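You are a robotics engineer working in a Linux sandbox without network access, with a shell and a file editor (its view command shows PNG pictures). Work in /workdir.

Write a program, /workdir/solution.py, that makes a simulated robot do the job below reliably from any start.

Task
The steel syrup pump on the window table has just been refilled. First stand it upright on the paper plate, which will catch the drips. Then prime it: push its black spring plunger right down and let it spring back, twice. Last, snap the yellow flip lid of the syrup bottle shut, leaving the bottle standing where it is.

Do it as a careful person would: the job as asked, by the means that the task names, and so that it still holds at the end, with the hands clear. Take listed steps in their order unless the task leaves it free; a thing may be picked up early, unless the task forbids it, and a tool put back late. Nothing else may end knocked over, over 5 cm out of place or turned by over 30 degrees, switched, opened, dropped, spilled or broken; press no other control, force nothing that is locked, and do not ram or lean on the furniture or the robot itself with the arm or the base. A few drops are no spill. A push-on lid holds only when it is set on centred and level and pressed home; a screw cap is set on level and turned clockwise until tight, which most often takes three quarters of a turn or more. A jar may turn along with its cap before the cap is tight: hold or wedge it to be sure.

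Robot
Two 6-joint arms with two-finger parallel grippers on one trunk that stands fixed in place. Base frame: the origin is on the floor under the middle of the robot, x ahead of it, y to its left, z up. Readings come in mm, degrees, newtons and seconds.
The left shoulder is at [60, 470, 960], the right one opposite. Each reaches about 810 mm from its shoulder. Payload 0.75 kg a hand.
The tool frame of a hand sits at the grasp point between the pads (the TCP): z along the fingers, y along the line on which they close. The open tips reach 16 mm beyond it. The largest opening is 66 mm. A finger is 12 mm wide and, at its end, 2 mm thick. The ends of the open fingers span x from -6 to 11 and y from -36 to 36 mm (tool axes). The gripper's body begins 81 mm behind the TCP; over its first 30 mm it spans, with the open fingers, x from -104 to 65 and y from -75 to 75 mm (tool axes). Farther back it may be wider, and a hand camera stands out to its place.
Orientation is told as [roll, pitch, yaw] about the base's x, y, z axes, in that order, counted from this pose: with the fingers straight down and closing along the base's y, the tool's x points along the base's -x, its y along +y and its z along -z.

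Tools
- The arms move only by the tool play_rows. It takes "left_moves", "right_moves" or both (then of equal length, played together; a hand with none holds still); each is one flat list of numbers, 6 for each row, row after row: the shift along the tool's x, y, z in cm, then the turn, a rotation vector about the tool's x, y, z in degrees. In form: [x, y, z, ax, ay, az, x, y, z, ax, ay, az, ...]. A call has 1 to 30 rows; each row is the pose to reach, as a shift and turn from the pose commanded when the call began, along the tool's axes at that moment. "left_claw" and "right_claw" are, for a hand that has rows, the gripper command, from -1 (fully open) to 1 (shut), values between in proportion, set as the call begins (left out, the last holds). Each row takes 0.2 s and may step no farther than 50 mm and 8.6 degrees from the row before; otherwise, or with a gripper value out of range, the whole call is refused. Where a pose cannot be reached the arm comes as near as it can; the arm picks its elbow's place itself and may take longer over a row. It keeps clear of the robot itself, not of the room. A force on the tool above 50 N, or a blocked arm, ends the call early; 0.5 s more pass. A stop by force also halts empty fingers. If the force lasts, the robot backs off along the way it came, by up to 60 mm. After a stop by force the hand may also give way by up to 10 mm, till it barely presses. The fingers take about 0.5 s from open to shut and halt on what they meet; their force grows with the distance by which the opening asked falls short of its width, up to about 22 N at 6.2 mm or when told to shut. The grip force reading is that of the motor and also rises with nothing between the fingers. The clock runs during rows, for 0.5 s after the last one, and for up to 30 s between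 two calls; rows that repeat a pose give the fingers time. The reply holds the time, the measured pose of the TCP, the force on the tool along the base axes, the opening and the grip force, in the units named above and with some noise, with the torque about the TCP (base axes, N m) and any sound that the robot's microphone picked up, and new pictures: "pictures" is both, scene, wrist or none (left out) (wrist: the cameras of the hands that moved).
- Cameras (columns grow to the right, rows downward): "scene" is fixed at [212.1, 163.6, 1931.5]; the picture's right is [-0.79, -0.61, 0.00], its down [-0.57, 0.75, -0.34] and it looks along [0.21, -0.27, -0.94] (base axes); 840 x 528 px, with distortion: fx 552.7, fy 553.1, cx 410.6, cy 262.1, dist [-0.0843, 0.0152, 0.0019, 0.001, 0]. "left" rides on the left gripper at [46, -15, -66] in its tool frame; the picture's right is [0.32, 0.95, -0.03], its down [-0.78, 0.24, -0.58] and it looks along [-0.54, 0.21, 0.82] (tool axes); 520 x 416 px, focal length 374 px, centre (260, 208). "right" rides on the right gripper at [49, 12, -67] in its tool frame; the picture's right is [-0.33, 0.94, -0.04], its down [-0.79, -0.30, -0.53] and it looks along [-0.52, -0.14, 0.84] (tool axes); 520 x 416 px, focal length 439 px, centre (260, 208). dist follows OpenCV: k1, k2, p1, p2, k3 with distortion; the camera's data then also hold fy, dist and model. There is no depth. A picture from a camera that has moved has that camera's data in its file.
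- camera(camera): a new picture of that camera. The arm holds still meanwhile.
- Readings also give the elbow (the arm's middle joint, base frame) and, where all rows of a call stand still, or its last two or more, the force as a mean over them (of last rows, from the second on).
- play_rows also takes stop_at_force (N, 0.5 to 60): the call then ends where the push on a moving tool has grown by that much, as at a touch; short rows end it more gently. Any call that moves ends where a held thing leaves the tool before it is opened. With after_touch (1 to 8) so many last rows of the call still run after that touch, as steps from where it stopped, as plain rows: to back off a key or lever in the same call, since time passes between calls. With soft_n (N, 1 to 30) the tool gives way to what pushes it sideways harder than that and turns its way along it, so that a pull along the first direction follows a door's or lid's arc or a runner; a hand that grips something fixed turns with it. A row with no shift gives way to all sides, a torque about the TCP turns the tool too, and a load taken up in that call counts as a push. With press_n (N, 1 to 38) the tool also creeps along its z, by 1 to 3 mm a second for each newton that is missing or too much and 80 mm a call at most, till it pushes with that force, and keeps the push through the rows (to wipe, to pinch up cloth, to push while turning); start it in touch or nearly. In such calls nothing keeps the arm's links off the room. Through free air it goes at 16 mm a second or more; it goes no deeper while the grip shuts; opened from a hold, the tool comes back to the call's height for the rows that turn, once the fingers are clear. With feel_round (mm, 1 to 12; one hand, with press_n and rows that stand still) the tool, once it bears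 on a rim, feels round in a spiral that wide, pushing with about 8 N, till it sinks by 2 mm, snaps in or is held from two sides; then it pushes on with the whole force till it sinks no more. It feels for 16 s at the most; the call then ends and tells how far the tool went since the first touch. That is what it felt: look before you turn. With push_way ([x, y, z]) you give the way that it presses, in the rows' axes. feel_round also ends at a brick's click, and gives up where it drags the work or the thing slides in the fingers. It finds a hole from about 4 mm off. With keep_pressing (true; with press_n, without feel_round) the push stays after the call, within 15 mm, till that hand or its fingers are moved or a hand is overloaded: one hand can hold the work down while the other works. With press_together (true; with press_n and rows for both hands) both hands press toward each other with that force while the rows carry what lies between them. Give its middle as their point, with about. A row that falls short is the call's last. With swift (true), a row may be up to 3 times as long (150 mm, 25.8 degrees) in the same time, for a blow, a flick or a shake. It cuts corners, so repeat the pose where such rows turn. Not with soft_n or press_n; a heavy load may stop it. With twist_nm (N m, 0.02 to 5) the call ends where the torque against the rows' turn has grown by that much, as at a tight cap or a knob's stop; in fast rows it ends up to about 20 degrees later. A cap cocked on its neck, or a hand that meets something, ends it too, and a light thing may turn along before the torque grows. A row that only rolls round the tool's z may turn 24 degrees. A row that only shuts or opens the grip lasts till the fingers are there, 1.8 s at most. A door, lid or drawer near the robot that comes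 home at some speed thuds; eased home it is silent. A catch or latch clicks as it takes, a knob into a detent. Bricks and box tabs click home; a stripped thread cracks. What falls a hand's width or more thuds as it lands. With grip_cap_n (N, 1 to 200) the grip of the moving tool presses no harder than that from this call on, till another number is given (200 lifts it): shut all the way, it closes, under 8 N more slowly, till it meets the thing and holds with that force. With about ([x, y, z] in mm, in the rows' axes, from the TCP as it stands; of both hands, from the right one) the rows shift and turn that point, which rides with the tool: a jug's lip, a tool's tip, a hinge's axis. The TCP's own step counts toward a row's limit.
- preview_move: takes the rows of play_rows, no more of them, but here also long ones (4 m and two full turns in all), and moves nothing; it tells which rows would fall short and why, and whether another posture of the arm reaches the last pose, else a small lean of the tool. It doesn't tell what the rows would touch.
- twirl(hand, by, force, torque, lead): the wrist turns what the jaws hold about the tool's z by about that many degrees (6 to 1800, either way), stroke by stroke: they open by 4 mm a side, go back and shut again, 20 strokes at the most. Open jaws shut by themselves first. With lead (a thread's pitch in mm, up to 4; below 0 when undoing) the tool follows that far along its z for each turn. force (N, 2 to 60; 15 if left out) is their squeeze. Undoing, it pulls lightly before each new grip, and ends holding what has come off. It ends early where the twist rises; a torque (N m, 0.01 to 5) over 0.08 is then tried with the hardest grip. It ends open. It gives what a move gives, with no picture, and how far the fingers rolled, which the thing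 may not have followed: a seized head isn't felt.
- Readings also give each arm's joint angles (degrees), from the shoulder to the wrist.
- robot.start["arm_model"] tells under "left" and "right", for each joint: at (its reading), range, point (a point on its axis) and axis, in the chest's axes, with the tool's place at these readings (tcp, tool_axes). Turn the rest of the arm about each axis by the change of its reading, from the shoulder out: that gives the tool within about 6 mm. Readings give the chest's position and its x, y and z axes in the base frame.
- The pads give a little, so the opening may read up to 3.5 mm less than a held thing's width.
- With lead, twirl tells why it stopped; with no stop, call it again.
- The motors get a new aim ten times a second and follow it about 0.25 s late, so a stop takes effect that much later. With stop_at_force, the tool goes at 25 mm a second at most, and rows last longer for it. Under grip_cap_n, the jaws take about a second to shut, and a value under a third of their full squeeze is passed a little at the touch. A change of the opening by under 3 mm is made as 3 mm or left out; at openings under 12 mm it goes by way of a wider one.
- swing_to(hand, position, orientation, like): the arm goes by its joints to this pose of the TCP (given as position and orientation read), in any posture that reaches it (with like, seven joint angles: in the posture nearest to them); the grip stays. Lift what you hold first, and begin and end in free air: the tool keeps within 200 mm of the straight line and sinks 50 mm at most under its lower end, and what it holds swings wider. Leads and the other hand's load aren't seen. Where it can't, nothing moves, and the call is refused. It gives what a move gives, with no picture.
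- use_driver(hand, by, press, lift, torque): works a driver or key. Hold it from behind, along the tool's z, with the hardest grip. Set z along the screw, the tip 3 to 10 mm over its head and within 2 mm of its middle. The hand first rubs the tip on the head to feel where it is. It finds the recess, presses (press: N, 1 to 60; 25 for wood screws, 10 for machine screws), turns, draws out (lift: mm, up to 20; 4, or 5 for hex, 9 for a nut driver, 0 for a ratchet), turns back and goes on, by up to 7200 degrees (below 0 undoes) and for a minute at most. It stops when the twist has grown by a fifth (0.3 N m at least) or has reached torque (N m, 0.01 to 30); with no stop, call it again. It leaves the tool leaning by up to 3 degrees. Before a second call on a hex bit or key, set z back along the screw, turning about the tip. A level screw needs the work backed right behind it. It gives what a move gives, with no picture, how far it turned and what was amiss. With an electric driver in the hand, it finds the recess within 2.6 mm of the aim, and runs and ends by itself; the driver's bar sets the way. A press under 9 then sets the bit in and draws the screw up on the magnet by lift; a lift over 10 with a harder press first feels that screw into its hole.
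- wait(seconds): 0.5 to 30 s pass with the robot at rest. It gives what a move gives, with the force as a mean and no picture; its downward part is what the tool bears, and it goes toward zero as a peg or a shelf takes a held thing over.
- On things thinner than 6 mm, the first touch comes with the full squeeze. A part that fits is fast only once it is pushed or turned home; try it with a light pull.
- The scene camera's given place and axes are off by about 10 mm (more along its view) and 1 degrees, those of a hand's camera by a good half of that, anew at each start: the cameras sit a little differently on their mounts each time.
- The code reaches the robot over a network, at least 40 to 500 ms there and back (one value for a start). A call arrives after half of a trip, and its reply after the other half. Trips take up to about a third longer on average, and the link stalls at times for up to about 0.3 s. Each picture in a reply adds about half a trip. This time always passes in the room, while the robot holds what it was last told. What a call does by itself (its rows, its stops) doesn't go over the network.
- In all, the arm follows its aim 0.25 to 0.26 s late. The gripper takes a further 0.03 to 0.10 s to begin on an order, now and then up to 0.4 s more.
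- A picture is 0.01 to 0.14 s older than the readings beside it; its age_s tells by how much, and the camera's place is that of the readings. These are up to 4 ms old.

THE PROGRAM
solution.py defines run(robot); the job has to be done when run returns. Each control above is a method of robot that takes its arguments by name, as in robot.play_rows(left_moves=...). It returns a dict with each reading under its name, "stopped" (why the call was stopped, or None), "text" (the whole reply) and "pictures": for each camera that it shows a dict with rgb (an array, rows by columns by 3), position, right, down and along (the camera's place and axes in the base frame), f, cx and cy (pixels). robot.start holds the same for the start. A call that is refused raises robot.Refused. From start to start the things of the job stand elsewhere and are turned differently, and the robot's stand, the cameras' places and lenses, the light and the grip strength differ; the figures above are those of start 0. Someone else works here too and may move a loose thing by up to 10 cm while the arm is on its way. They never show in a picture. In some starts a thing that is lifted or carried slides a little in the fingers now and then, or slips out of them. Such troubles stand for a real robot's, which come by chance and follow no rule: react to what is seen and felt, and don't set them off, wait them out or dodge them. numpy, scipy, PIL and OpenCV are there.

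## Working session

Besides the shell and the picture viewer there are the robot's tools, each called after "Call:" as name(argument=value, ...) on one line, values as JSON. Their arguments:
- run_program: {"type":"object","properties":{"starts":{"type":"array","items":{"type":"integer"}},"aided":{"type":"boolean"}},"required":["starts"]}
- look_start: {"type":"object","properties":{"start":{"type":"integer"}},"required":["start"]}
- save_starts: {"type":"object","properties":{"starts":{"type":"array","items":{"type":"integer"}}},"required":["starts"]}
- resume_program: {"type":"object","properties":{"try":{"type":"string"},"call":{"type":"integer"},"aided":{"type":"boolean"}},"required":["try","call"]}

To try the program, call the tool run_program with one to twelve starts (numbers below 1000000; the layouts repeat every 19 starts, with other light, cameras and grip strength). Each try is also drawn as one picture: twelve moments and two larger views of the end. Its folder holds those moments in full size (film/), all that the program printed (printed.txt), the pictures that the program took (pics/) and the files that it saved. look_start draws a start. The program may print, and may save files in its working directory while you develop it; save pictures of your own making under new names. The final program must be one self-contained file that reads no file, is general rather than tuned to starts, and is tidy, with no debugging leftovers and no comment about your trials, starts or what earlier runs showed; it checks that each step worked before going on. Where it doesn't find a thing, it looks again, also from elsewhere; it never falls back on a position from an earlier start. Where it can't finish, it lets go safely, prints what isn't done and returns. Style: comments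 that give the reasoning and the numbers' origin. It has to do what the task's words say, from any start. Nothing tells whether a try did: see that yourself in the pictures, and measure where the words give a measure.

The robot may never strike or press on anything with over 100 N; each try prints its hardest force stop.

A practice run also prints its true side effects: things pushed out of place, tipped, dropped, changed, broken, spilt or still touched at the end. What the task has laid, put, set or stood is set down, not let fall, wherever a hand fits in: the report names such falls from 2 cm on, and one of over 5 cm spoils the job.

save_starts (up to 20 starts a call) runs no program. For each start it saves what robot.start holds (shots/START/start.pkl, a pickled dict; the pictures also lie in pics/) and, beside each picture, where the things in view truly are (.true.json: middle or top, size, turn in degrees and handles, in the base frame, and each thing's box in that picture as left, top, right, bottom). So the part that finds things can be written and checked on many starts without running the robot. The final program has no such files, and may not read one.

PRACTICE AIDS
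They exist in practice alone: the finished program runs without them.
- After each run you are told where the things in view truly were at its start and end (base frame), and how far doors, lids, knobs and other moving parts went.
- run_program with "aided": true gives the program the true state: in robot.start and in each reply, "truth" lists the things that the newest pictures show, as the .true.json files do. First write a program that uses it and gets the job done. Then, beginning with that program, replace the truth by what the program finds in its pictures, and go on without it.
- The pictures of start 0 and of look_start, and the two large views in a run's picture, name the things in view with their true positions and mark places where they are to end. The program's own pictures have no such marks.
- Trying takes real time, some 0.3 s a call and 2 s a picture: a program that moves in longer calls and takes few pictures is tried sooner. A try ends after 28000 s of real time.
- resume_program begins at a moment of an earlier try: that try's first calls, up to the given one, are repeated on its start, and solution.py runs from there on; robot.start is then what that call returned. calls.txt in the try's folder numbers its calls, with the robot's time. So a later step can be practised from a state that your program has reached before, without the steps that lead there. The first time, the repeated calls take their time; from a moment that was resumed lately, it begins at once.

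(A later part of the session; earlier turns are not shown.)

```bash
cd /workdir && ls -R src dev | head -50 && cat src/a_head.py src/b_view.py
```

```text
dev:
dbg.py
e1.py
e2.py
e3.py
e4.py
f1.py
f2.py
k1.py
lib.py
mont.py
rect.py
xlib.py

src:
a_head.py
b_view.py
c_fingers.py
e_arm.py
"""Stand the syrup pump on the plate, prime it twice, and snap the bottle's lid shut.

The arms' readings and the cameras' mounts are each off by up to a centimetre, which
is more than the pump's neck or the lid forgive.  So the scene camera only says roughly
where things are; each hand camera is first lined up with its own fingers, and then
measures a thing from close by, in the posture in which the hand will touch it.

Units: mm, degrees, newtons; base frame unless said otherwise.
"""
import itertools

import cv2
import numpy as np
from scipy.spatial.transform import Rotation

UP = np.array([0.0, 0.0, 1.0])

# The pump, measured in side views; depths count down from the top of its knob.
PUMP_HEIGHT, PUMP_RADIUS = 234.0, 55.0
KNOB_RADIUS, KNOB_HEIGHT = 18.0, 20.0
NECK_DEPTH = 47.0            # middle of the neck, which is 28 to 38 mm thick
SHOULDER_DEPTH = 76.0        # where the shoulder has widened to the full radius
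SPOUT_LENGTH, SPOUT_DEPTH = 100.0, 10.0
STROKE = 13.0                # free stem between knob and neck

# A 9-inch paper plate.
PLATE_RADIUS, PLATE_HEIGHT = 114.0, 20.0

# A bottle of middle size; real ones are up to a tenth larger or smaller all over.
BOTTLE_HEIGHT, CAP_RADIUS, CAP_HEIGHT = 162.0, 18.5, 15.0
LID_THICKNESS = 9.0

# A dining table; the real height is taken from the pictures.
USUAL_TABLE = 770.0


class Trouble(Exception):
    """A step cannot be finished; the text says why."""


# ---------------------------------------------------------------- geometry

def unit(v):
    return v / np.linalg.norm(v, axis=-1, keepdims=True)


def heading(azimuth):
    """Level unit vector(s) for azimuth(s) in degrees."""
    a = np.radians(azimuth)
    return np.stack([np.cos(a), np.sin(a), np.zeros_like(a)], axis=-1)


def azimuth_of(v):
    return np.degrees(np.arctan2(v[1], v[0]))


def level_distance(a, b):
    return np.linalg.norm((a - b)[..., :2], axis=-1)


def turn(rotation_vector):
    return Rotation.from_rotvec(rotation_vector, degrees=True).as_matrix()


def turn_vector(matrix):
    return Rotation.from_matrix(matrix).as_rotvec(degrees=True)


def about_y(angle):
    c, s = np.cos(np.radians(angle)), np.sin(np.radians(angle))
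    return np.array([[c, 0, s], [0, 1, 0], [-s, 0, c]])


def about_z(angle):
    c, s = np.cos(np.radians(angle)), np.sin(np.radians(angle))
    return np.array([[c, -s, 0], [s, c, 0], [0, 0, 1]])


def grid(*spans):
    """All points of a lattice, given as (half width, step) for each axis."""
    ticks = [np.arange(-half, half + step / 2, step) for half, step in spans]
    return np.stack(np.meshgrid(*ticks, indexing="ij"), axis=-1).reshape(-1, len(spans))


# ---------------------------------------------------------------- pictures

def sample(image, pixels):
    """Bilinear lookup at pixels of any leading shape; 0 outside the picture."""
    flat = pixels.reshape(-1, 2).astype(np.float32)
    count = len(flat)
    flat = np.pad(flat, ((0, -count % 1024), (0, 0))).reshape(-1, 1024, 2)  # remap wants 2-D
    values = cv2.remap(image, flat, None, cv2.INTER_LINEAR)
    return values.reshape(-1, *image.shape[2:])[:count].reshape(pixels.shape[:-1] + image.shape[2:])


class View:
    """A picture with its camera; the columns of axes are right, down and along."""

    def __init__(self, picture, position=None, axes=None):
        self.picture = picture
        self.position = np.array(picture["position"] if position is None else position, float)
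        if axes is None:
            axes = np.column_stack([picture[key] for key in ("right", "down", "along")])
        self.axes = axes
        self.rgb = cv2.GaussianBlur(np.asarray(picture["rgb"], np.float32) / 255, (0, 0), 0.8)
        # The root lifts the edges among dark things (fingers, knob, table).
        self.tone = np.sqrt(self.rgb + 0.02)

    def project(self, points):
        p = self.picture
        local = (points - self.position) @ self.axes
        depth = np.maximum(local[..., 2], 1.0)
        x, y = local[..., 0] / depth, local[..., 1] / depth
        if p.get("dist") is not None:
            k1, k2, p1, p2, k3 = p["dist"]
            r2 = np.minimum(x * x + y * y, 1.5)      # the polynomial folds back far outside
            gain = 1 + r2 * (k1 + r2 * (k2 + r2 * k3))
            x, y = (x * gain + 2 * p1 * x * y + p2 * (r2 + 2 * x * x),
                    y * gain + 2 * p2 * x * y + p1 * (r2 + 2 * y * y))
        return np.stack([p["cx"] - 0.5 + p["f"] * x,
                         p["cy"] - 0.5 + p.get("fy", p["f"]) * y], axis=-1)

    def shows(self, pixels):
        rows, columns = self.rgb.shape[:2]
        return np.all((pixels > 3) & (pixels < [columns - 4, rows - 4]), axis=-1)

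    def pixel_size(self, point):
        """Millimetres per pixel at that point."""
        return (point - self.position) @ self.axes[:, 2] / self.picture["f"]

    def normals(self, points, tangents):
        along = unit(self.project(points + 0.1 * tangents) - self.project(points) + 1e-9)
        return np.stack([-along[..., 1], along[..., 0]], axis=-1)

    def edge_field(self, blur):
        """Edge direction as (cos, sin) of the doubled angle, whatever its contrast."""
        gy, gx = np.gradient(self.tone, axis=(0, 1))
        strength = (gx * gx + gy * gy).sum(axis=2)
        floor = 6 * np.percentile(strength, 35) + 5e-5           # the camera's grain
        field = np.dstack([(gx * gx - gy * gy).sum(axis=2), (2 * gx * gy).sum(axis=2)])
        return cv2.GaussianBlur(field / (strength + floor)[..., None], (0, 0), blur)

    def agreement(self, points, tangents, shifts, blur):
        """For each shift of an outline, how well the picture's edges run along it."""
        nx, ny = self.normals(points, tangents).T
        field = sample(self.edge_field(blur), self.project(points + shifts[:, None]))
        return (field[..., 0] * (nx * nx - ny * ny) + field[..., 1] * 2 * nx * ny).mean(axis=1)

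    def nearest_edges(self, points, tangents, reach):
        """Across an outline, the best edge within reach pixels: places, normals, weights."""
        pixels, normals = self.project(points), self.normals(points, tangents)
        steps = np.arange(-reach - 1, reach + 1.1, 0.5)
        line = pixels[:, None] + steps[:, None] * normals[:, None]
        side = normals[:, None, ::-1] * [1, -1]
        profile = sum(sample(self.tone, line + k * side) for k in (-1.5, 0, 1.5)) / 3
        slope = np.linalg.norm(profile[:, 2:] - profile[:, :-2], axis=2)
        before, here, after = slope[:, :-2], slope[:, 1:-1], slope[:, 2:]
        steps = steps[2:-2]
        merit = np.where((here >= before) & (here > after), here / (here + 0.03), 0)
        best = np.argmax(merit * np.exp(-0.5 * (steps / reach) ** 2), axis=1)
        pick = np.arange(len(points)), best
        vertex = (before - after)[pick] / np.minimum((before - 2 * here + after)[pick], -1e-9)
        offsets = steps[best] + 0.25 * np.clip(vertex, -1, 1)
        inside = self.shows(line[:, 0]) & self.shows(line[:, -1])
        weights = np.clip(3 * merit[pick] - 0.6, 0, 1) * inside   # grain alone stays under 0.2
        return pixels + offsets[:, None] * normals, normals, weights


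def fit_outline(views, outline, start, spread, prior=None, reaches=(8, 6, 4, 3, 2, 2)):
    """Fit a model's parameters to the edges in one or more views.

    outline(parameters, view) gives points, their tangents and whether each can be seen.
    spread is how far each parameter is expected to lie from its prior.  Returns the
    parameters and the share of the visible outline that lies on an edge.
    """
    x = np.array(start, float)
    prior = x.copy() if prior is None else np.array(prior, float)
    spread = np.array(spread, float)
    for reach in reaches:
        rows, gaps, weights, visible = [], [], [], []
        for view in views:
            points, tangents, seen = outline(x, view)
            edges, normals, weight = view.nearest_edges(points, tangents, reach)
            pixels = view.project(points)
            nudged = [view.project(outline(x + step, view)[0]) for step in np.diag(spread * 1e-3)]
            rows.append(((np.array(nudged) - pixels) * normals).sum(axis=2).T * 1e3)
            gaps.append(((edges - pixels) * normals).sum(axis=1))
            weights.append(weight * seen)
            visible.append(seen & view.shows(pixels))
        rows, gaps, weights, visible = map(np.concatenate, (rows, gaps, weights, visible))
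        step = np.zeros(len(x))
        for _ in range(4):
            # Stray edges are weighted down; the 1/4 says that neighbours err together.
            w = weights / (1 + ((gaps - rows @ step) / (reach / 3)) ** 2) / 4
            step = np.linalg.solve((rows.T * w) @ rows + np.eye(len(x)),
                                   (rows.T * w) @ gaps + (prior - x) / spread)
        x += step * spread
    on_edge = (np.abs(gaps - rows @ step) < 1.5) * weights
    return x, on_edge.sum() / max(visible.sum(), len(visible) / 4)


def segments(ends, count):
    """Points and tangents along straight edges, given as pairs of end points."""
    ends = np.array(ends, float)
    start, span = ends[:, :1], ends[:, 1:] - ends[:, :1]
    points = start + span * ((np.arange(count) + 0.5) / count)[:, None]
    return points.reshape(-1, 3), np.repeat(unit(span[:, 0]), count, axis=0)
```

```bash
cd /workdir && cat src/c_fingers.py src/e_arm.py dev/dbg.py dev/e4.py
```

```text
# ---------------------------------------------------------------- the fingers

# A finger is a hollow wedge.  Its edges were fitted to hand-camera pictures (tool axes):
# the end runs from x = -0.9 to 9.2 at z = 16.1, and the slopes are per mm back from it.
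TIP_LOW, TIP_HIGH, TIP_Z, TIP_THICKNESS = -0.9, 9.2, 16.1, 1.3
SLOPE_LOW, SLOPE_HIGH, SLOPE_INNER, SLOPE_OUTER = -0.345, 0.203, 0.091, 0.437
HOLLOW_X, HOLLOW_BACK = 3.05, 18.3


def finger_edges(opening):
    """The fingers' edges that the hand's camera sees, in tool axes."""
    high = np.array([TIP_HIGH, opening / 2, TIP_Z])
    low = np.array([TIP_LOW, opening / 2, TIP_Z])
    outer = high + [0, TIP_THICKNESS, 0]
    hollow = np.array([HOLLOW_X, opening / 2 + SLOPE_INNER * HOLLOW_BACK, TIP_Z - HOLLOW_BACK])
    rising, falling = np.array([[SLOPE_HIGH, SLOPE_INNER, -1], [SLOPE_LOW, SLOPE_INNER, -1]])
    one = np.array([(high, low), (high, high + 36 * rising), (low, low + 36 * falling),
                    (outer, outer + 36 * np.array([SLOPE_HIGH, SLOPE_OUTER, -1])),
                    (hollow, hollow + 26 * rising), (hollow, hollow + 26 * falling)])
    return segments(np.concatenate([one, one * [1, -1, 1]]), 12)


def fit_mount(view, opening):
    """Where a hand's camera truly sits, from its fingers; view is given in tool axes."""
    points, tangents = finger_edges(opening)
    # Four times the stated error of the mount, which is largest along the view.
    shifts = grid((13, 1), (13, 1), (26, 2)) @ view.axes.T
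    shift = shifts[view.agreement(points[::3], tangents[::3], shifts, 2.0).argmax()]

    def outline(x, _):
        moved = (points + x[:3] - view.position) @ turn(x[3:]).T + view.position
        return moved, tangents, np.ones(len(points), bool)

    x, quality = fit_outline([view], outline, np.r_[shift, 0, 0, 0], [5] * 3 + [0.5] * 3, np.zeros(6))
    return view.position - x[:3], turn(x[3:]).T @ view.axes, quality


# ---------------------------------------------------------------- the arms

# Link lengths and the crank of the upper arm, as worked out from arm_model.
UPPER_ARM, FOREARM, HAND, CRANK = 305.9, 300.0, 199.7, 11.23
# The joints' ranges less a margin.  The elbow stays a little bent, and the wrist bent
# to one side, so that no path meets a singular posture.
JOINT_LOW = np.array([-130.0, -90.0, 25.0, -160.0, 12.0, -165.0])
JOINT_HIGH = np.array([130.0, 67.0, 160.0, 160.0, 120.0, 165.0])
OPEN, SHUT, WIDEST = -1.0, 1.0, 66.0


def hand_axes(azimuth, dip, roll=0.0):
    """Fingers pointing along azimuth and dip below level; at roll 0 the camera is on top.

    From there it looks down on the work, with the dark table behind it.
    """
    return about_z(azimuth) @ about_y(90 + dip) @ about_z(180 + roll)


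def between(start, end, step=15.0):
    """Poses on the straight way from one pose to another, the first left out."""
    shift, spin = end[0] - start[0], turn_vector(start[1].T @ end[1])
    count = int(max(np.linalg.norm(shift) / step, np.linalg.norm(spin) / (step / 4))) + 1
    return [(start[0] + shift * k / count, start[1] @ turn(spin * k / count))
            for k in range(1, count + 1)]


class Arm:
    """One arm: its kinematics, its last readings and the pose it was last told."""

    def __init__(self, robot, side):
        self.robot, self.side = robot, side
        self.shoulder = np.add(robot.start["chest position"], robot.start["arm_model"][side]["point"][1])
        self.read(robot.start)
        self.aim = self.position, self.axes
        self.mount = None
        self.heard = ""

    def read(self, reply):
        self.position = np.array(reply[self.side + "_position"], float)
        angles = Rotation.from_euler("xyz", reply[self.side + "_orientation"], degrees=True)
        self.axes = angles.as_matrix() @ np.diag([-1.0, 1.0, -1.0])
        self.force = np.array(reply[self.side + "_ft_force"], float)
        self.opening = reply[self.side + "_opening"]

    def bearing(self, point):
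        return azimuth_of(point - self.shoulder)

    def links(self, q):
        """Elbow, wrist and the tool's pose at six joint angles."""
        waist = about_z(q[0])
        elbow = self.shoulder + UPPER_ARM * waist @ about_y(q[1] + CRANK)[:, 2]
        forearm = waist @ about_y(q[1] + q[2])
        wrist = elbow + FOREARM * forearm[:, 2]
        axes = forearm @ about_z(q[3]) @ about_y(q[4]) @ about_z(q[5])
        return elbow, wrist, (wrist + HAND * axes[:, 2], axes)

    def joints(self, pose):
        """Joint angles for a pose, elbow up; out of reach gives a straight elbow."""
        position, axes = pose
        wrist = position - HAND * axes[:, 2] - self.shoulder
        cosine = (wrist @ wrist - UPPER_ARM ** 2 - FOREARM ** 2) / (2 * UPPER_ARM * FOREARM)
        bend = np.arccos(np.clip(cosine, -1, 1))
        lean = (np.arctan2(np.hypot(wrist[0], wrist[1]), wrist[2])
                - np.arctan2(FOREARM * np.sin(bend), UPPER_ARM + FOREARM * np.cos(bend)))
        waist, lean, bend = azimuth_of(wrist), np.degrees(lean), np.degrees(bend)
        m = (about_z(waist) @ about_y(lean + bend)).T @ axes
        return np.r_[waist, lean - CRANK, bend + CRANK, np.degrees(
            [np.arctan2(m[1, 2], m[0, 2]), np.arccos(np.clip(m[2, 2], -1, 1)), np.arctan2(m[2, 1], -m[2, 0])])]

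    def play(self, poses, claw=None):
        """Go through poses, one a row.  False if the robot stopped the move."""
        for first in range(0, len(poses), 30):
            position, axes = self.aim
            part = poses[first:first + 30]
            rows = [np.r_[(p - position) @ axes / 10, turn_vector(axes.T @ a)] for p, a in part]
            order = {self.side + "_moves": np.ravel(rows).tolist()}
            if claw is not None:
                order[self.side + "_claw"] = claw
            reply = self.robot.play_rows(**order)
            self.read(reply)
            self.heard += str(reply.get("heard", ""))
            if reply["stopped"]:
                self.aim = self.position, self.axes
                return False
            self.aim = part[-1]
        return True

    def move(self, position, axes=None, step=15.0):
        return self.play(between(self.aim, (position, self.aim[1] if axes is None else axes), step))

    def shift(self, by, step=15.0):
        return self.move(self.aim[0] + by, step=step)

    def settle(self, position, within=1.5, most=25.0, step=15.0):
        """Friction leaves the tool short of its aim: aim beyond by what is missing."""
        for _ in range(4):
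            if np.linalg.norm(position - self.position) < within:
                break
            beyond = self.aim[0] - self.position
            self.move(position + np.clip(beyond, -most, most), step=step)       # more would mean contact

    def grip(self, claw):
        self.play([self.aim] * 4, claw)
        if claw == OPEN:         # on opening, the robot relaxes: its aim becomes where it is
            self.aim = self.position, self.axes

    def snapshot(self):
        """The hand camera's picture, with the camera's stated place in tool axes."""
        picture = self.robot.camera(camera=self.side)["pictures"][self.side]
        view = View(picture)
        return View(picture, (view.position - self.position) @ self.axes, self.axes.T @ view.axes)

    def look(self):
        """A view from the hand's camera, placed where it truly sits on the hand."""
        picture = self.robot.camera(camera=self.side)["pictures"][self.side]
        return View(picture, self.position + self.axes @ self.mount[0], self.axes @ self.mount[1])

    def calibrate(self):
        """Find the camera's mount.  Part closed, both fingers are sure to be in view."""
        for opening in (48.0, 58.0, 40.0):
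            if self.mount is None:
                self.grip(1 - 2 * opening / WIDEST)
                position, axes, quality = fit_mount(self.snapshot(), self.opening)
                dbg("mount", self.side, position, quality)
                if quality > 0.7:
                    self.mount = position, axes
        self.grip(OPEN)
        if self.mount is None:
            raise Trouble(f"the {self.side} camera does not show its fingers")

    def viewpoint(self, target, axes, distance):
        """The tool's pose that shows target from that distance, clear of the open fingers."""
        camera = self.mount[0] if self.mount else np.array([50.0, 0.0, -65.0])
        sight = unit(np.array([2.0, 0.0, TIP_Z]) - camera)
        return target - axes @ (camera + distance * sight), axes


import pickle as _pickle
np.set_printoptions(precision=1,suppress=True,linewidth=200)
_LOG=[]
def dbg(*a): print(*[round(float(x),2) if isinstance(x,(float,np.floating)) else x for x in a])
def truth(n):
    for e in _LOG[::-1]:
        if e[0]=='note': continue
        for t in e[2].get('truth') or []:
            if t['name']==n: return t
def note(tag,**k): _LOG.append(('note',dict(k,tag=tag),{}))
def keep(tag,v,arm=None,**k):
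    note(tag,picture=v.picture,position=v.position,axes=v.axes,tool=None if arm is None else (arm.position,arm.axes),opening=None if arm is None else arm.opening,side=None if arm is None else arm.side,
         truth={n:truth(n) for n in('maple syrup pump','maple syrup pump head','paper plate','cane syrup bottle','cane syrup bottle flip lid')},**k)
    return v
class _Log:
    def __init__(s,robot):
        s.r=robot; s.start=robot.start; s.Refused=robot.Refused; _LOG.clear(); _LOG.append(('start',{},robot.start))
    def __getattr__(s,n):
        f=getattr(s.r,n)
        def g(**k):
            o=f(**k); _LOG.append((n,k,o))
            extra={a:b for a,b in o.items() if not a.startswith(('left','right','chest')) and a not in('text','truth','pictures','time_s','taken') and b}
            if extra: print('   !!',o.get('time_s'),extra)
            return o
        return g
_run=run
def run(robot):
    try: _run(_Log(robot))
    finally: _pickle.dump(_LOG,open('log.pkl','wb'))
def ok(q): return np.all(q>JOINT_LOW)&np.all(q<JOINT_HIGH)
def jgo(a,pose,lift=15):
    q0=a.joints(a.aim); q1=a.joints(pose); dbg('jgo',q1,ok(q1)); e=np.eye(6)[1]*lift; P=[]
    W=[q0,q0-e,q1-e,q1]
    for x,y in zip(W,W[1:]):
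        n=int(np.abs((y-x)*[2.5,2.5,2,1,1,1]).sum()/8)+1
        P+=[a.links(x+(y-x)*(i+1)/n)[2] for i in range(n)]
    a.play(P)
def show(a,tag=''):
    h=truth('maple syrup pump head');p=truth('maple syrup pump');l=truth('cane syrup bottle flip lid');b=truth('cane syrup bottle')
    dbg(tag,'p',a.position,'p-aim',a.position-a.aim[0],'F',a.force,'op',a.opening,[e[2][a.side+'_grip_force'] for e in _LOG if e[0]=='play_rows'][-1],'|',*((h['now'],p['centre'],p['tilt']) if not tag.startswith('L') else (l['now'],b['centre'],b['tilt'],b['yaw'])))
def run(r):
    arms=[Arm(r,'left'),Arm(r,'right')]
    K=np.array(truth('maple syrup pump head')['handles'][0]); P=np.array(truth('paper plate')['centre']); P[2]=K[2]
    for a in arms:
        jgo(a,a.links(np.array([0,-19,90,0,109,0.]))[2],0)
    keep('scene',View(r.camera(camera='scene')['pictures']['scene']))
    a=min(arms,key=lambda a:max(level_distance(a.shoulder,K),level_distance(a.shoulder,P)))
    sp=truth('maple syrup pump')['yaw']-90
    de=max((-25,25),key=lambda d:heading(a.bearing(K)+d)@heading(float(sp))-(d/100 if a.side=='left' else 0))
    a.calibrate()
    for dip,depth in((5,40),(20,10)):
        R=hand_axes(a.bearing(K)+de,dip)
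        jgo(a,a.viewpoint(K-40*UP,R,200),15 if dip==5 else 0); keep('pump',a.look(),a)
        K=np.array(truth('maple syrup pump head')['handles'][0])
        G=K-depth*UP-R@[3,0,0]; f=heading(a.bearing(K)+de)
        a.move(G-50*f); a.settle(G-50*f)
        a.move(G); a.settle(G); keep('at',a.look(),a)
        a.grip(SHUT); show(a,'shut')
        for h in(20,40,60,80,60,40): a.settle(G+h*UP,3,70,5); show(a,'lift%d'%h)
        keep('held',a.look(),a)
        a.move(G-10*UP,step=5); show(a,'down')
        a.grip(OPEN); a.move(G-60*f); show(a,'off')
```

```bash
cd /workdir && ls runs runs/008_start0 && grep -v 'stops so far' runs/008_start0/printed.txt | cut -c1-220 | head -90
```

```text
runs:
002_start0
003_start0
007_start0
008_start0
008_start13
008_start5

runs/008_start0:
calls.txt
film
film.png
log.pkl
pics
printed.txt
solution.py
jgo [  0. -19.  90.   0. 109.   0.] True
jgo [  0. -19.  90.   0. 109.   0.] True
mount right [ 45.2   9.9 -65.6] 0.93
jgo [  51.3   -0.7  137.5 -116.3   61.1  -37.9] True
shut p [ 530.8 -260.9  965.3] p-aim [ 0.7 -4.3  7.5] F [-9.8 -8.7  3.1] op 34.4 22.3 | -0.0 [529.0, -257.0, 873.0] 0
lift20 p [ 526.7 -255.2  977.8] p-aim [  0.7  -4.9 -34.4] F [  7.4   2.8 -25.3] op 27.7 21.7 | -0.0 [524.0, -254.0, 875.0] 2
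lift40 p [ 526.  -257.7  979.2] p-aim [ -1.9   1.5 -51.7] F [  5.7   5.8 -32.9] op 28.3 21.8 | -0.0 [517.0, -261.0, 877.0] 5
lift60 p [ 525.3 -253.9  979.6] p-aim [ -2.4   4.1 -44.4] F [  9.6   7.5 -30. ] op 29.4 22.0 | -0.0 [511.0, -265.0, 881.0] 11
lift80 p [ 527.5 -252.9 1002.6] p-aim [ -0.2   5.1 -41.4] F [  3.    3.8 -31.7] op 30.8 22.0 | -0.0 [522.0, -271.0, 902.0] 13
lift60 p [ 527.8 -256.3 1018.7] p-aim [ -2.1   2.2 -24.5] F [ -6.5  -3.5 -25.9] op 31.4 22.2 | -0.0 [520.0, -270.0, 911.0] 10
lift40 p [ 528.8 -258.5 1005.9] p-aim [ 0.3  3.3 -8. ] F [  4.6   4.8 -11.4] op 31.4 21.6 | -0.0 [523.0, -270.0, 897.0] 9
down p [ 535.4 -260.2  986.5] p-aim [ 7.7 -2.2 32.5] F [-0.1 -0.1 11.6] op 31.4 21.8 | 1.0 [525.0, -270.0, 879.0] 9
off p [ 473.3 -257.3  966.6] p-aim [5.6 0.  2.6] F [13.5  4.1 11.8] op 66.1 0.0 | -0.0 [485.0, -274.0, 877.0] 6
jgo [ 46.5  -7.7 127.1 -91.3  43.6 -67.9] True
shut p [ 495.3 -280.   994.1] p-aim [ -1.7   1.7 -25.1] F [ 0.8 -0.4  0.3] op 34.7 21.9 | -0.0 [496.0, -276.0, 873.0] 0
lift20 p [ 495.9 -277.1  995.3] p-aim [0. 0. 0.] F [-1.5 -2.6 -1.6] op 34.7 22.0 | -0.0 [496.0, -274.0, 873.0] 1
lift40 p [ 493.  -276.4  999.5] p-aim [ -2.    0.6 -34.7] F [  2.    0.9 -30.1] op 34.7 22.2 | -0.0 [491.0, -278.0, 878.0] 3
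lift60 p [ 496.7 -274.  1046.9] p-aim [  1.2   4.7 -34.1] F [  3.8   1.7 -29.6] op 35.0 21.9 | -0.0 [496.0, -281.0, 925.0] 5
lift80 p [ 496.6 -276.3 1072. ] p-aim [  6.6  10.1 -49.1] F [ 17.5  13.  -30.8] op 35.0 22.2 | -0.0 [496.0, -285.0, 950.0] 5
lift60 p [ 495.1 -276.8 1057. ] p-aim [  6.8  10.3 -46.3] F [ 36.1  26.3 -17.2] op 35.0 22.3 | -0.0 [495.0, -284.0, 934.0] 5
lift40 p [ 496.5 -276.7 1032.8] p-aim [ -0.4  11.2 -68.4] F [-17.6 -12.9 -24.1] op 35.0 21.7 | -0.0 [496.0, -284.0, 910.0] 4
down p [ 502.5 -277.9  982.2] p-aim [ 7.5 -0.9 -2. ] F [-2.2 -6.5 30.8] op 32.2 22.1 | 7.1 [495.0, -281.0, 877.0] 5
off p [ 431.4 -272.8  963.2] p-aim [ -3.6   3.  -31. ] F [11.7  9.6 -3.5] op 66.1 0.1 | -0.0 [471.0, -282.0, 873.0] 0
```

```bash
cd /workdir && for s in 13 5; do grep -v 'stops so far' runs/008_start$s/printed.txt | cut -c1-220 | head -40; done; cat runs/008_start0/printed.txt | grep '!!' | cut -c1-160 | head -60
```

```text
jgo [  0. -19.  90.   0. 109.   0.] True
jgo [  0. -19.  90.   0. 109.   0.] True
mount right [ 41.3   6.8 -57.2] 0.82
jgo [  35.2    5.6  131.1 -118.2   59.7  -37.3] True
shut p [ 606.5 -362.6  957.4] p-aim [-0.3 10.7 20.7] F [ 0.   2.3 12. ] op 34.4 32.5 | -0.0 [604.0, -374.0, 861.0] 0
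lift20 p [ 601.7 -375.4  962.5] p-aim [ -5.    6.  -20.8] F [  2.    3.9 -13.3] op 33.3 29.9 | -0.0 [601.0, -381.0, 864.0] 5
lift40 p [ 605.3 -374.2  968.4] p-aim [  0.6  -4.3 -22.6] F [ 10.5   1.7 -16.5] op 28.1 33.3 | -0.0 [596.0, -384.0, 862.0] 1
lift60 p [ 606.1 -366.8  975.2] p-aim [ -1.8   4.8 -76.2] F [ 11.9   7.1 -39.9] op 28.9 33.0 | -0.0 [584.0, -383.0, 873.0] 11
lift80 p [ 602.8 -365.2  977.2] p-aim [ -1.9   4.7 -53.8] F [  3.3   1.1 -32.9] op 29.6 32.5 | -0.0 [582.0, -385.0, 876.0] 14
lift60 p [ 606.8 -368.9 1001.5] p-aim [  1.2   7.7 -54.6] F [ 10.7   4.2 -32.8] op 29.6 32.7 | -0.0 [589.0, -394.0, 901.0] 16
lift40 p [ 605.  -370.9  991.7] p-aim [  2.6   7.5 -48.5] F [ 37.8  16.8 -21.3] op 29.6 33.0 | -0.0 [588.0, -395.0, 891.0] 15
down p [ 610.5 -374.4  971.5] p-aim [ 5.8 -4.5 30.5] F [ 0.5 -0.6  8.8] op 29.6 32.9 | 0.9 [592.0, -396.0, 870.0] 13
off p [ 552.9 -355.3  959.3] p-aim [ 6.2 -0.5  8.3] F [12.3  0.8 13. ] op 65.9 1.1 | -0.0 [557.0, -394.0, 871.0] 17
jgo [ 30.8  -0.9 120.6 -92.5  42.1 -67.5] True
shut p [ 565.5 -418.3  983.1] p-aim [ -2.   11.1 -24.1] F [ 1.1  1.4 -0.2] op 34.4 33.0 | -0.0 [564.0, -424.0, 861.0] 1
lift20 p [ 566.1 -421.6  985.6] p-aim [0. 0. 0.] F [-0.3 -0.8 -0.7] op 34.4 33.2 | -0.0 [564.0, -426.0, 861.0] 0
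lift40 p [ 565.6 -422.8 1031.6] p-aim [ 0.6 -1.1  9.4] F [2.2 1.8 6.2] op 0.0 25.9 | -0.0 [558.0, -431.0, 861.0] 0
lift60 p [ 565.7 -420.9 1039.7] p-aim [  0.4   0.2 -15. ] F [ 0.4 -1.  -9.5] op 0.0 25.7 | -0.0 [558.0, -431.0, 861.0] 0
lift80 p [ 565.9 -421.2 1062.7] p-aim [  1.3   0.7 -14.5] F [ 0.4 -1.5 -9.1] op 0.0 25.9 | -0.0 [558.0, -431.0, 861.0] 0
lift60 p [ 564.7 -422.1 1041.7] p-aim [0.2 0.  8.5] F [2.8 1.3 6.8] op 0.0 25.8 | -0.0 [558.0, -431.0, 861.0] 0
lift40 p [ 565.3 -422.2 1022.1] p-aim [ 0.5 -0.4  8.4] F [2.1 1.1 5.3] op 0.0 26.1 | -0.0 [558.0, -431.0, 861.0] 0
down p [ 570.4 -421.2 1000.9] p-aim [ 5.4  0.5 28.7] F [ 3.4  1.  15.7] op 0.0 25.7 | 5.5 [558.0, -431.0, 861.0] 0
off p [ 505.9 -405.8  944.1] p-aim [ -2.6  -4.2 -38.1] F [13.4  4.5 -4. ] op 65.9 0.1 | -0.0 [558.0, -432.0, 861.0] 0
jgo [  0. -19.  90.   0. 109.   0.] True
jgo [  0. -19.  90.   0. 109.   0.] True
mount right [ 44.7  12.6 -66.9] 0.93
jgo [  51.     2.   136.3 -118.5   60.8  -35.9] True
shut p [ 533.7 -242.5  958.9] p-aim [-3.1  0.6  5.2] F [-8.  -9.1  5.8] op 29.8 33.3 | -0.0 [533.0, -243.0, 867.0] 0
lift20 p [ 534.4 -241.6  959.6] p-aim [0. 0. 0.] F [ 0.1  2.7 -2.7] op 29.5 31.9 | -0.0 [534.0, -243.0, 867.0] 0
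lift40 p [ 532.8 -242.4  968.7] p-aim [ -3.9  -2.1 -63.5] F [  6.9   6.1 -37.3] op 29.5 31.5 | -0.0 [521.0, -256.0, 876.0] 9
lift60 p [ 528.2 -241.3  969.6] p-aim [ -4.5   1.7 -48.4] F [  5.8   4.3 -33.7] op 29.8 32.4 | -0.0 [499.0, -264.0, 882.0] 20
lift80 p [ 531.3 -239.5 1009.9] p-aim [ -1.4   3.5 -28.1] F [ -4.1  -2.2 -27.2] op 29.1 30.2 | -0.0 [511.0, -272.0, 919.0] 20
lift60 p [ 532.8 -243.1 1016.5] p-aim [ -0.8   4.7 -36.8] F [  3.6   2.2 -30.6] op 29.1 29.6 | -0.0 [512.0, -276.0, 926.0] 20
lift40 p [ 532.7 -245.2  999.6] p-aim [  0.8   2.2 -24.2] F [ 17.8  13.2 -16. ] op 29.1 30.0 | -0.0 [513.0, -277.0, 908.0] 19
down p [ 537.1 -244.3  969.7] p-aim [ 4.4 -1.3 21.7] F [0.8 2.1 5.3] op 28.9 30.0 | 0.1 [524.0, -274.0, 878.0] 16
off p [ 479.  -242.1  963. ] p-aim [6.3 1.6 5. ] F [12.8  7.5  6.5] op 65.7 0.1 | -0.0 [502.0, -257.0, 867.0] 0
jgo [ 46.6  -5.3 126.3 -93.6  42.6 -65.6] True
shut p [ 500.1 -258.6  988.3] p-aim [-0.2  4.7  2.9] F [2.8 6.8 4.2] op 33.1 32.8 | 0.2 [507.0, -261.0, 867.0] 0
lift20 p [ 500.9 -258.3  995.4] p-aim [ -0.7   0.9 -61.9] F [  7.4   7.  -36.3] op 33.1 32.8 | -0.0 [502.0, -268.0, 872.0] 4
lift40 p [ 499.9 -258.8 1025.6] p-aim [  0.5  -0.3 -13.7] F [ 1.2 -1.4 -9. ] op 0.0 24.7 | -0.0 [498.0, -266.0, 867.0] 0
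lift60 p [ 499.6 -258.8 1048.2] p-aim [  1.1  -0.1 -13.6] F [ 2.1 -1.2 -8.5] op 0.0 24.6 | -0.0 [498.0, -266.0, 867.0] 0
lift80 p [ 498.7 -258.2 1068.5] p-aim [  0.8   0.7 -13.3] F [ 1.3 -0.7 -8.8] op 0.0 24.6 | -0.0 [498.0, -266.0, 867.0] 0
lift60 p [ 499.6 -259.3 1046.6] p-aim [-0.   0.6  7.7] F [0.3 3.1 6.6] op 0.0 24.5 | -0.0 [498.0, -266.0, 867.0] 0
lift40 p [ 499.3 -259.7 1029.7] p-aim [ 0.3 -0.1  9.3] F [-0.4  1.4  5.6] op 0.0 24.8 | -0.0 [498.0, -266.0, 867.0] 0
down p [ 501.5 -259.  1001.3] p-aim [ 2.5  0.  23.1] F [-1.6 -0.7 16.5] op 0.0 24.5 | 5.8 [500.0, -265.0, 867.0] 0
off p [ 445.  -257.2  996.1] p-aim [6.  2.5 7.9] F [15.6  7.  19.8] op 66.0 0.0 | 10.6 [445.0, -230.0, 867.0] 0
   !! 49.0 {'stopped': 'stopped in row 2 (right hand): the force on the tool passed its limit at 50 N (the readings are from after the stop); the commanded pose
   !! 50.9 {'stops so far': '1, the hardest at 50 N'}
   !! 52.9 {'stops so far': '1, the hardest at 50 N'}
   !! 54.6 {'stopped': 'stopped in row 5 (right hand): the force on the tool passed its limit at 50 N (the readings are from after the stop); the commanded pose
   !! 57.1 {'stops so far': '2, the hardest at 50 N'}
   !! 59.9 {'stopped': 'stopped in row 9 (right hand): the arm was blocked; the commanded pose is now the measured one', 'stops so far': '3, the hardest at 50 N
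   !! 62.5 {'stops so far': '3, the hardest at 50 N'}
   !! 64.7 {'stopped': 'stopped in row 8 (right hand): the arm was blocked; the commanded pose is now the measured one', 'stops so far': '4, the hardest at 50 N
   !! 68.0 {'stops so far': '4, the hardest at 50 N'}
   !! 69.8 {'stopped': 'stopped in row 6 (right hand): the arm was blocked; the commanded pose is now the measured one', 'stops so far': '5, the hardest at 50 N
   !! 73.2 {'stops so far': '5, the hardest at 50 N'}
   !! 74.9 {'stops so far': '5, the hardest at 50 N'}
   !! 76.5 {'stopped': 'stopped in row 4 (right hand): the arm was blocked; the commanded pose is now the measured one', 'stops so far': '6, the hardest at 50 N
   !! 78.5 {'stops so far': '6, the hardest at 50 N'}
   !! 80.0 {'stops so far': '6, the hardest at 50 N'}
   !! 81.4 {'stops so far': '6, the hardest at 50 N'}
   !! 82.8 {'stops so far': '6, the hardest at 50 N'}
   !! 83.7 {'stops so far': '6, the hardest at 50 N'}
   !! 87.2 {'stops so far': '6, the hardest at 50 N'}
   !! 89.9 {'stops so far': '6, the hardest at 50 N'}
   !! 91.7 {'stops so far': '6, the hardest at 50 N'}
   !! 97.1 {'stops so far': '6, the hardest at 50 N'}
   !! 98.9 {'stops so far': '6, the hardest at 50 N'}
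   !! 99.9 {'stops so far': '6, the hardest at 50 N'}
   !! 100.8 {'stops so far': '6, the hardest at 50 N'}
   !! 101.8 {'stops so far': '6, the hardest at 50 N'}
   !! 102.7 {'stops so far': '6, the hardest at 50 N'}
   !! 104.2 {'stops so far': '6, the hardest at 50 N'}
   !! 105.4 {'stops so far': '6, the hardest at 50 N'}
   !! 106.4 {'stops so far': '6, the hardest at 50 N'}
   !! 107.3 {'stops so far': '6, the hardest at 50 N'}
   !! 108.2 {'stops so far': '6, the hardest at 50 N'}
   !! 110.3 {'stops so far': '6, the hardest at 50 N'}
   !! 112.0 {'stops so far': '6, the hardest at 50 N'}
   !! 113.8 {'stops so far': '6, the hardest at 50 N'}
   !! 115.3 {'stops so far': '6, the hardest at 50 N'}
   !! 116.8 {'stopped': 'stopped in row 2 (right hand): the arm was blocked; the commanded pose is now the measured one', 'stops so far': '7, the hardest at 50 
   !! 119.2 {'stops so far': '7, the hardest at 50 N'}
   !! 121.5 {'stops so far': '7, the hardest at 50 N'}
   !! 122.8 {'stopped': 'stopped in row 4 (right hand): the arm was blocked; the commanded pose is now the measured one', 'stops so far': '8, the hardest at 50 
   !! 125.2 {'stops so far': '8, the hardest at 50 N'}
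   !! 128.2 {'stops so far': '8, the hardest at 50 N'}
   !! 129.6 {'stopped': 'stopped in row 3 (right hand): the arm was blocked; the commanded pose is now the measured one', 'stops so far': '9, the hardest at 50 
   !! 131.7 {'stops so far': '9, the hardest at 50 N'}
   !! 133.8 {'stops so far': '9, the hardest at 50 N'}
   !! 135.8 {'stops so far': '9, the hardest at 50 N'}
   !! 136.9 {'stops so far': '9, the hardest at 50 N'}
   !! 138.0 {'stops so far': '9, the hardest at 50 N'}
   !! 139.6 {'stops so far': '9, the hardest at 50 N'}
   !! 141.8 {'stops so far': '9, the hardest at 50 N'}
   !! 143.1 {'stops so far': '9, the hardest at 50 N'}
   !! 144.3 {'stops so far': '9, the hardest at 50 N'}
   !! 150.1 {'stops so far': '9, the hardest at 50 N'}
   !! 151.9 {'stops so far': '9, the hardest at 50 N'}
   !! 153.7 {'stops so far': '9, the hardest at 50 N'}
```

View /workdir/runs/008_start0/film.png

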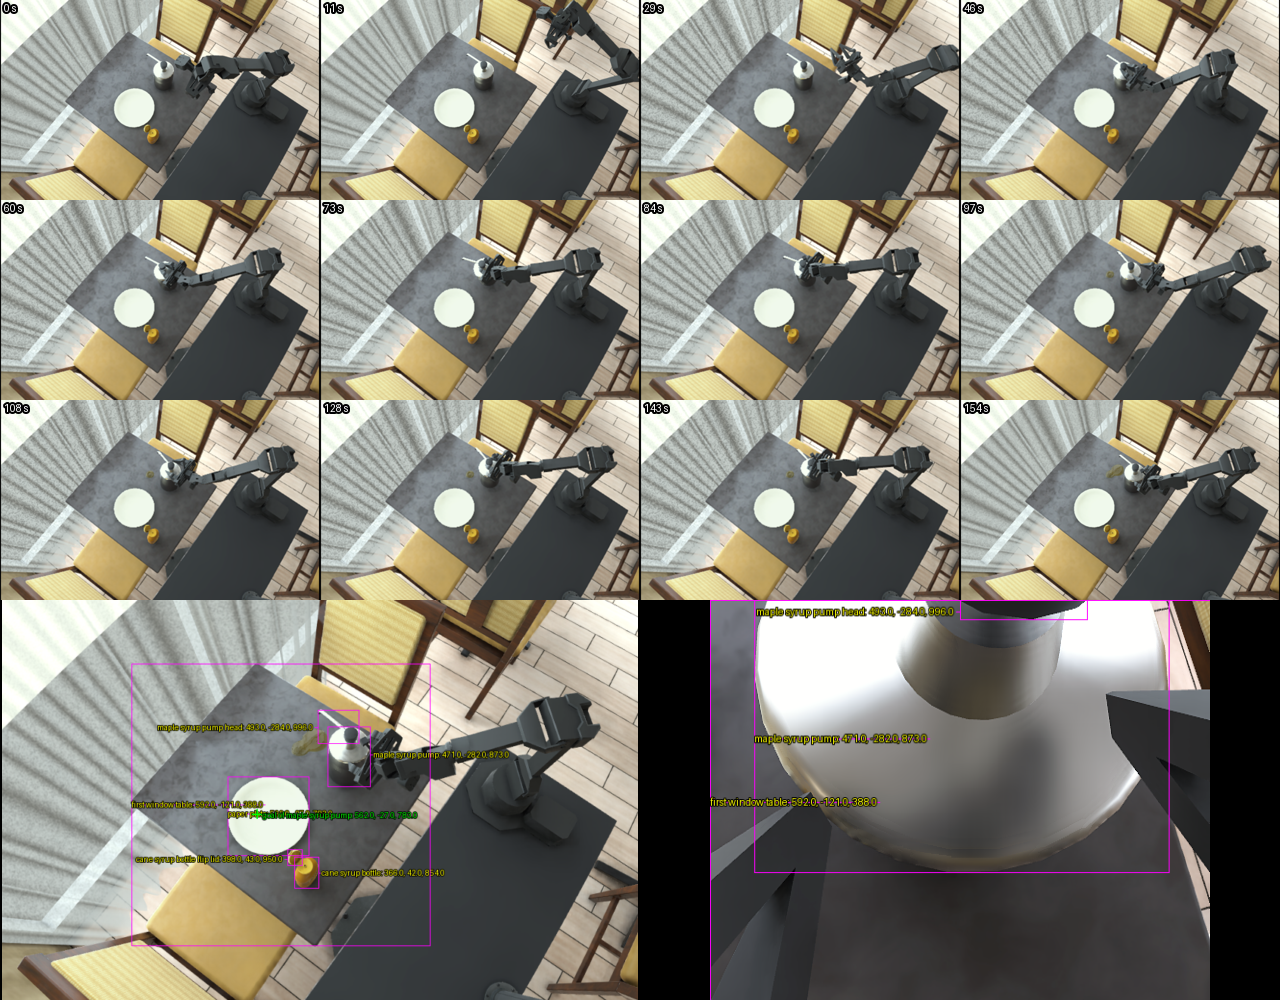

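```bash
cd /workdir && python3 -c "
import json
d=json.load(open('shots/0/pics/000_scene.true.json'))
print(json.dumps(d)[:4000])
"; ls shots/0/pics
```

```text
{"time_s": 0.0, "things": [{"name": "maple syrup pump", "centre": [528.0, -258.0, 873.0], "size": [110.0, 110.0, 200.0], "yaw": 90.0, "tilt": 0, "foot_top_z": [773.0, 973.0], "box": [403, 161, 457, 240]}, {"name": "paper plate", "centre": [562.0, -27.0, 783.0], "size": [228.0, 228.0, 20.0], "yaw": 119.0, "tilt": 0, "foot_top_z": [773.0, 793.0], "box": [298, 233, 405, 337]}, {"name": "maple syrup pump head", "centre": [550.0, -258.0, 996.0], "handles": [[528.0, -258.0, 1007.0]], "moves": "slides", "axis": [0.0, 0.0, -1.0], "now": -0.0, "shut_open": [0.0, 13.0], "box": [383, 141, 439, 181]}, {"name": "cane syrup bottle flip lid", "centre": [398.0, 43.0, 950.0], "handles": [[407.0, 43.0, 968.0]], "moves": "turns", "axis": [-0.03, 1.0, 0.0], "pivot": [385.0, 42.0, 936.0], "now": 124.0, "shut_open": [0.0, 150.0], "box": [377, 329, 396, 350]}, {"name": "cane syrup bottle", "centre": [366.0, 42.0, 854.0], "size": [70.0, 45.0, 162.0], "yaw": -88.0, "tilt": 0, "foot_top_z": [773.0, 935.0], "box": [386, 339, 418, 380]}]}
000_left.json
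000_left.png
000_left.true.json
000_right.json
000_right.png
000_right.true.json
000_scene.json
000_scene.png
000_scene.true.json
```

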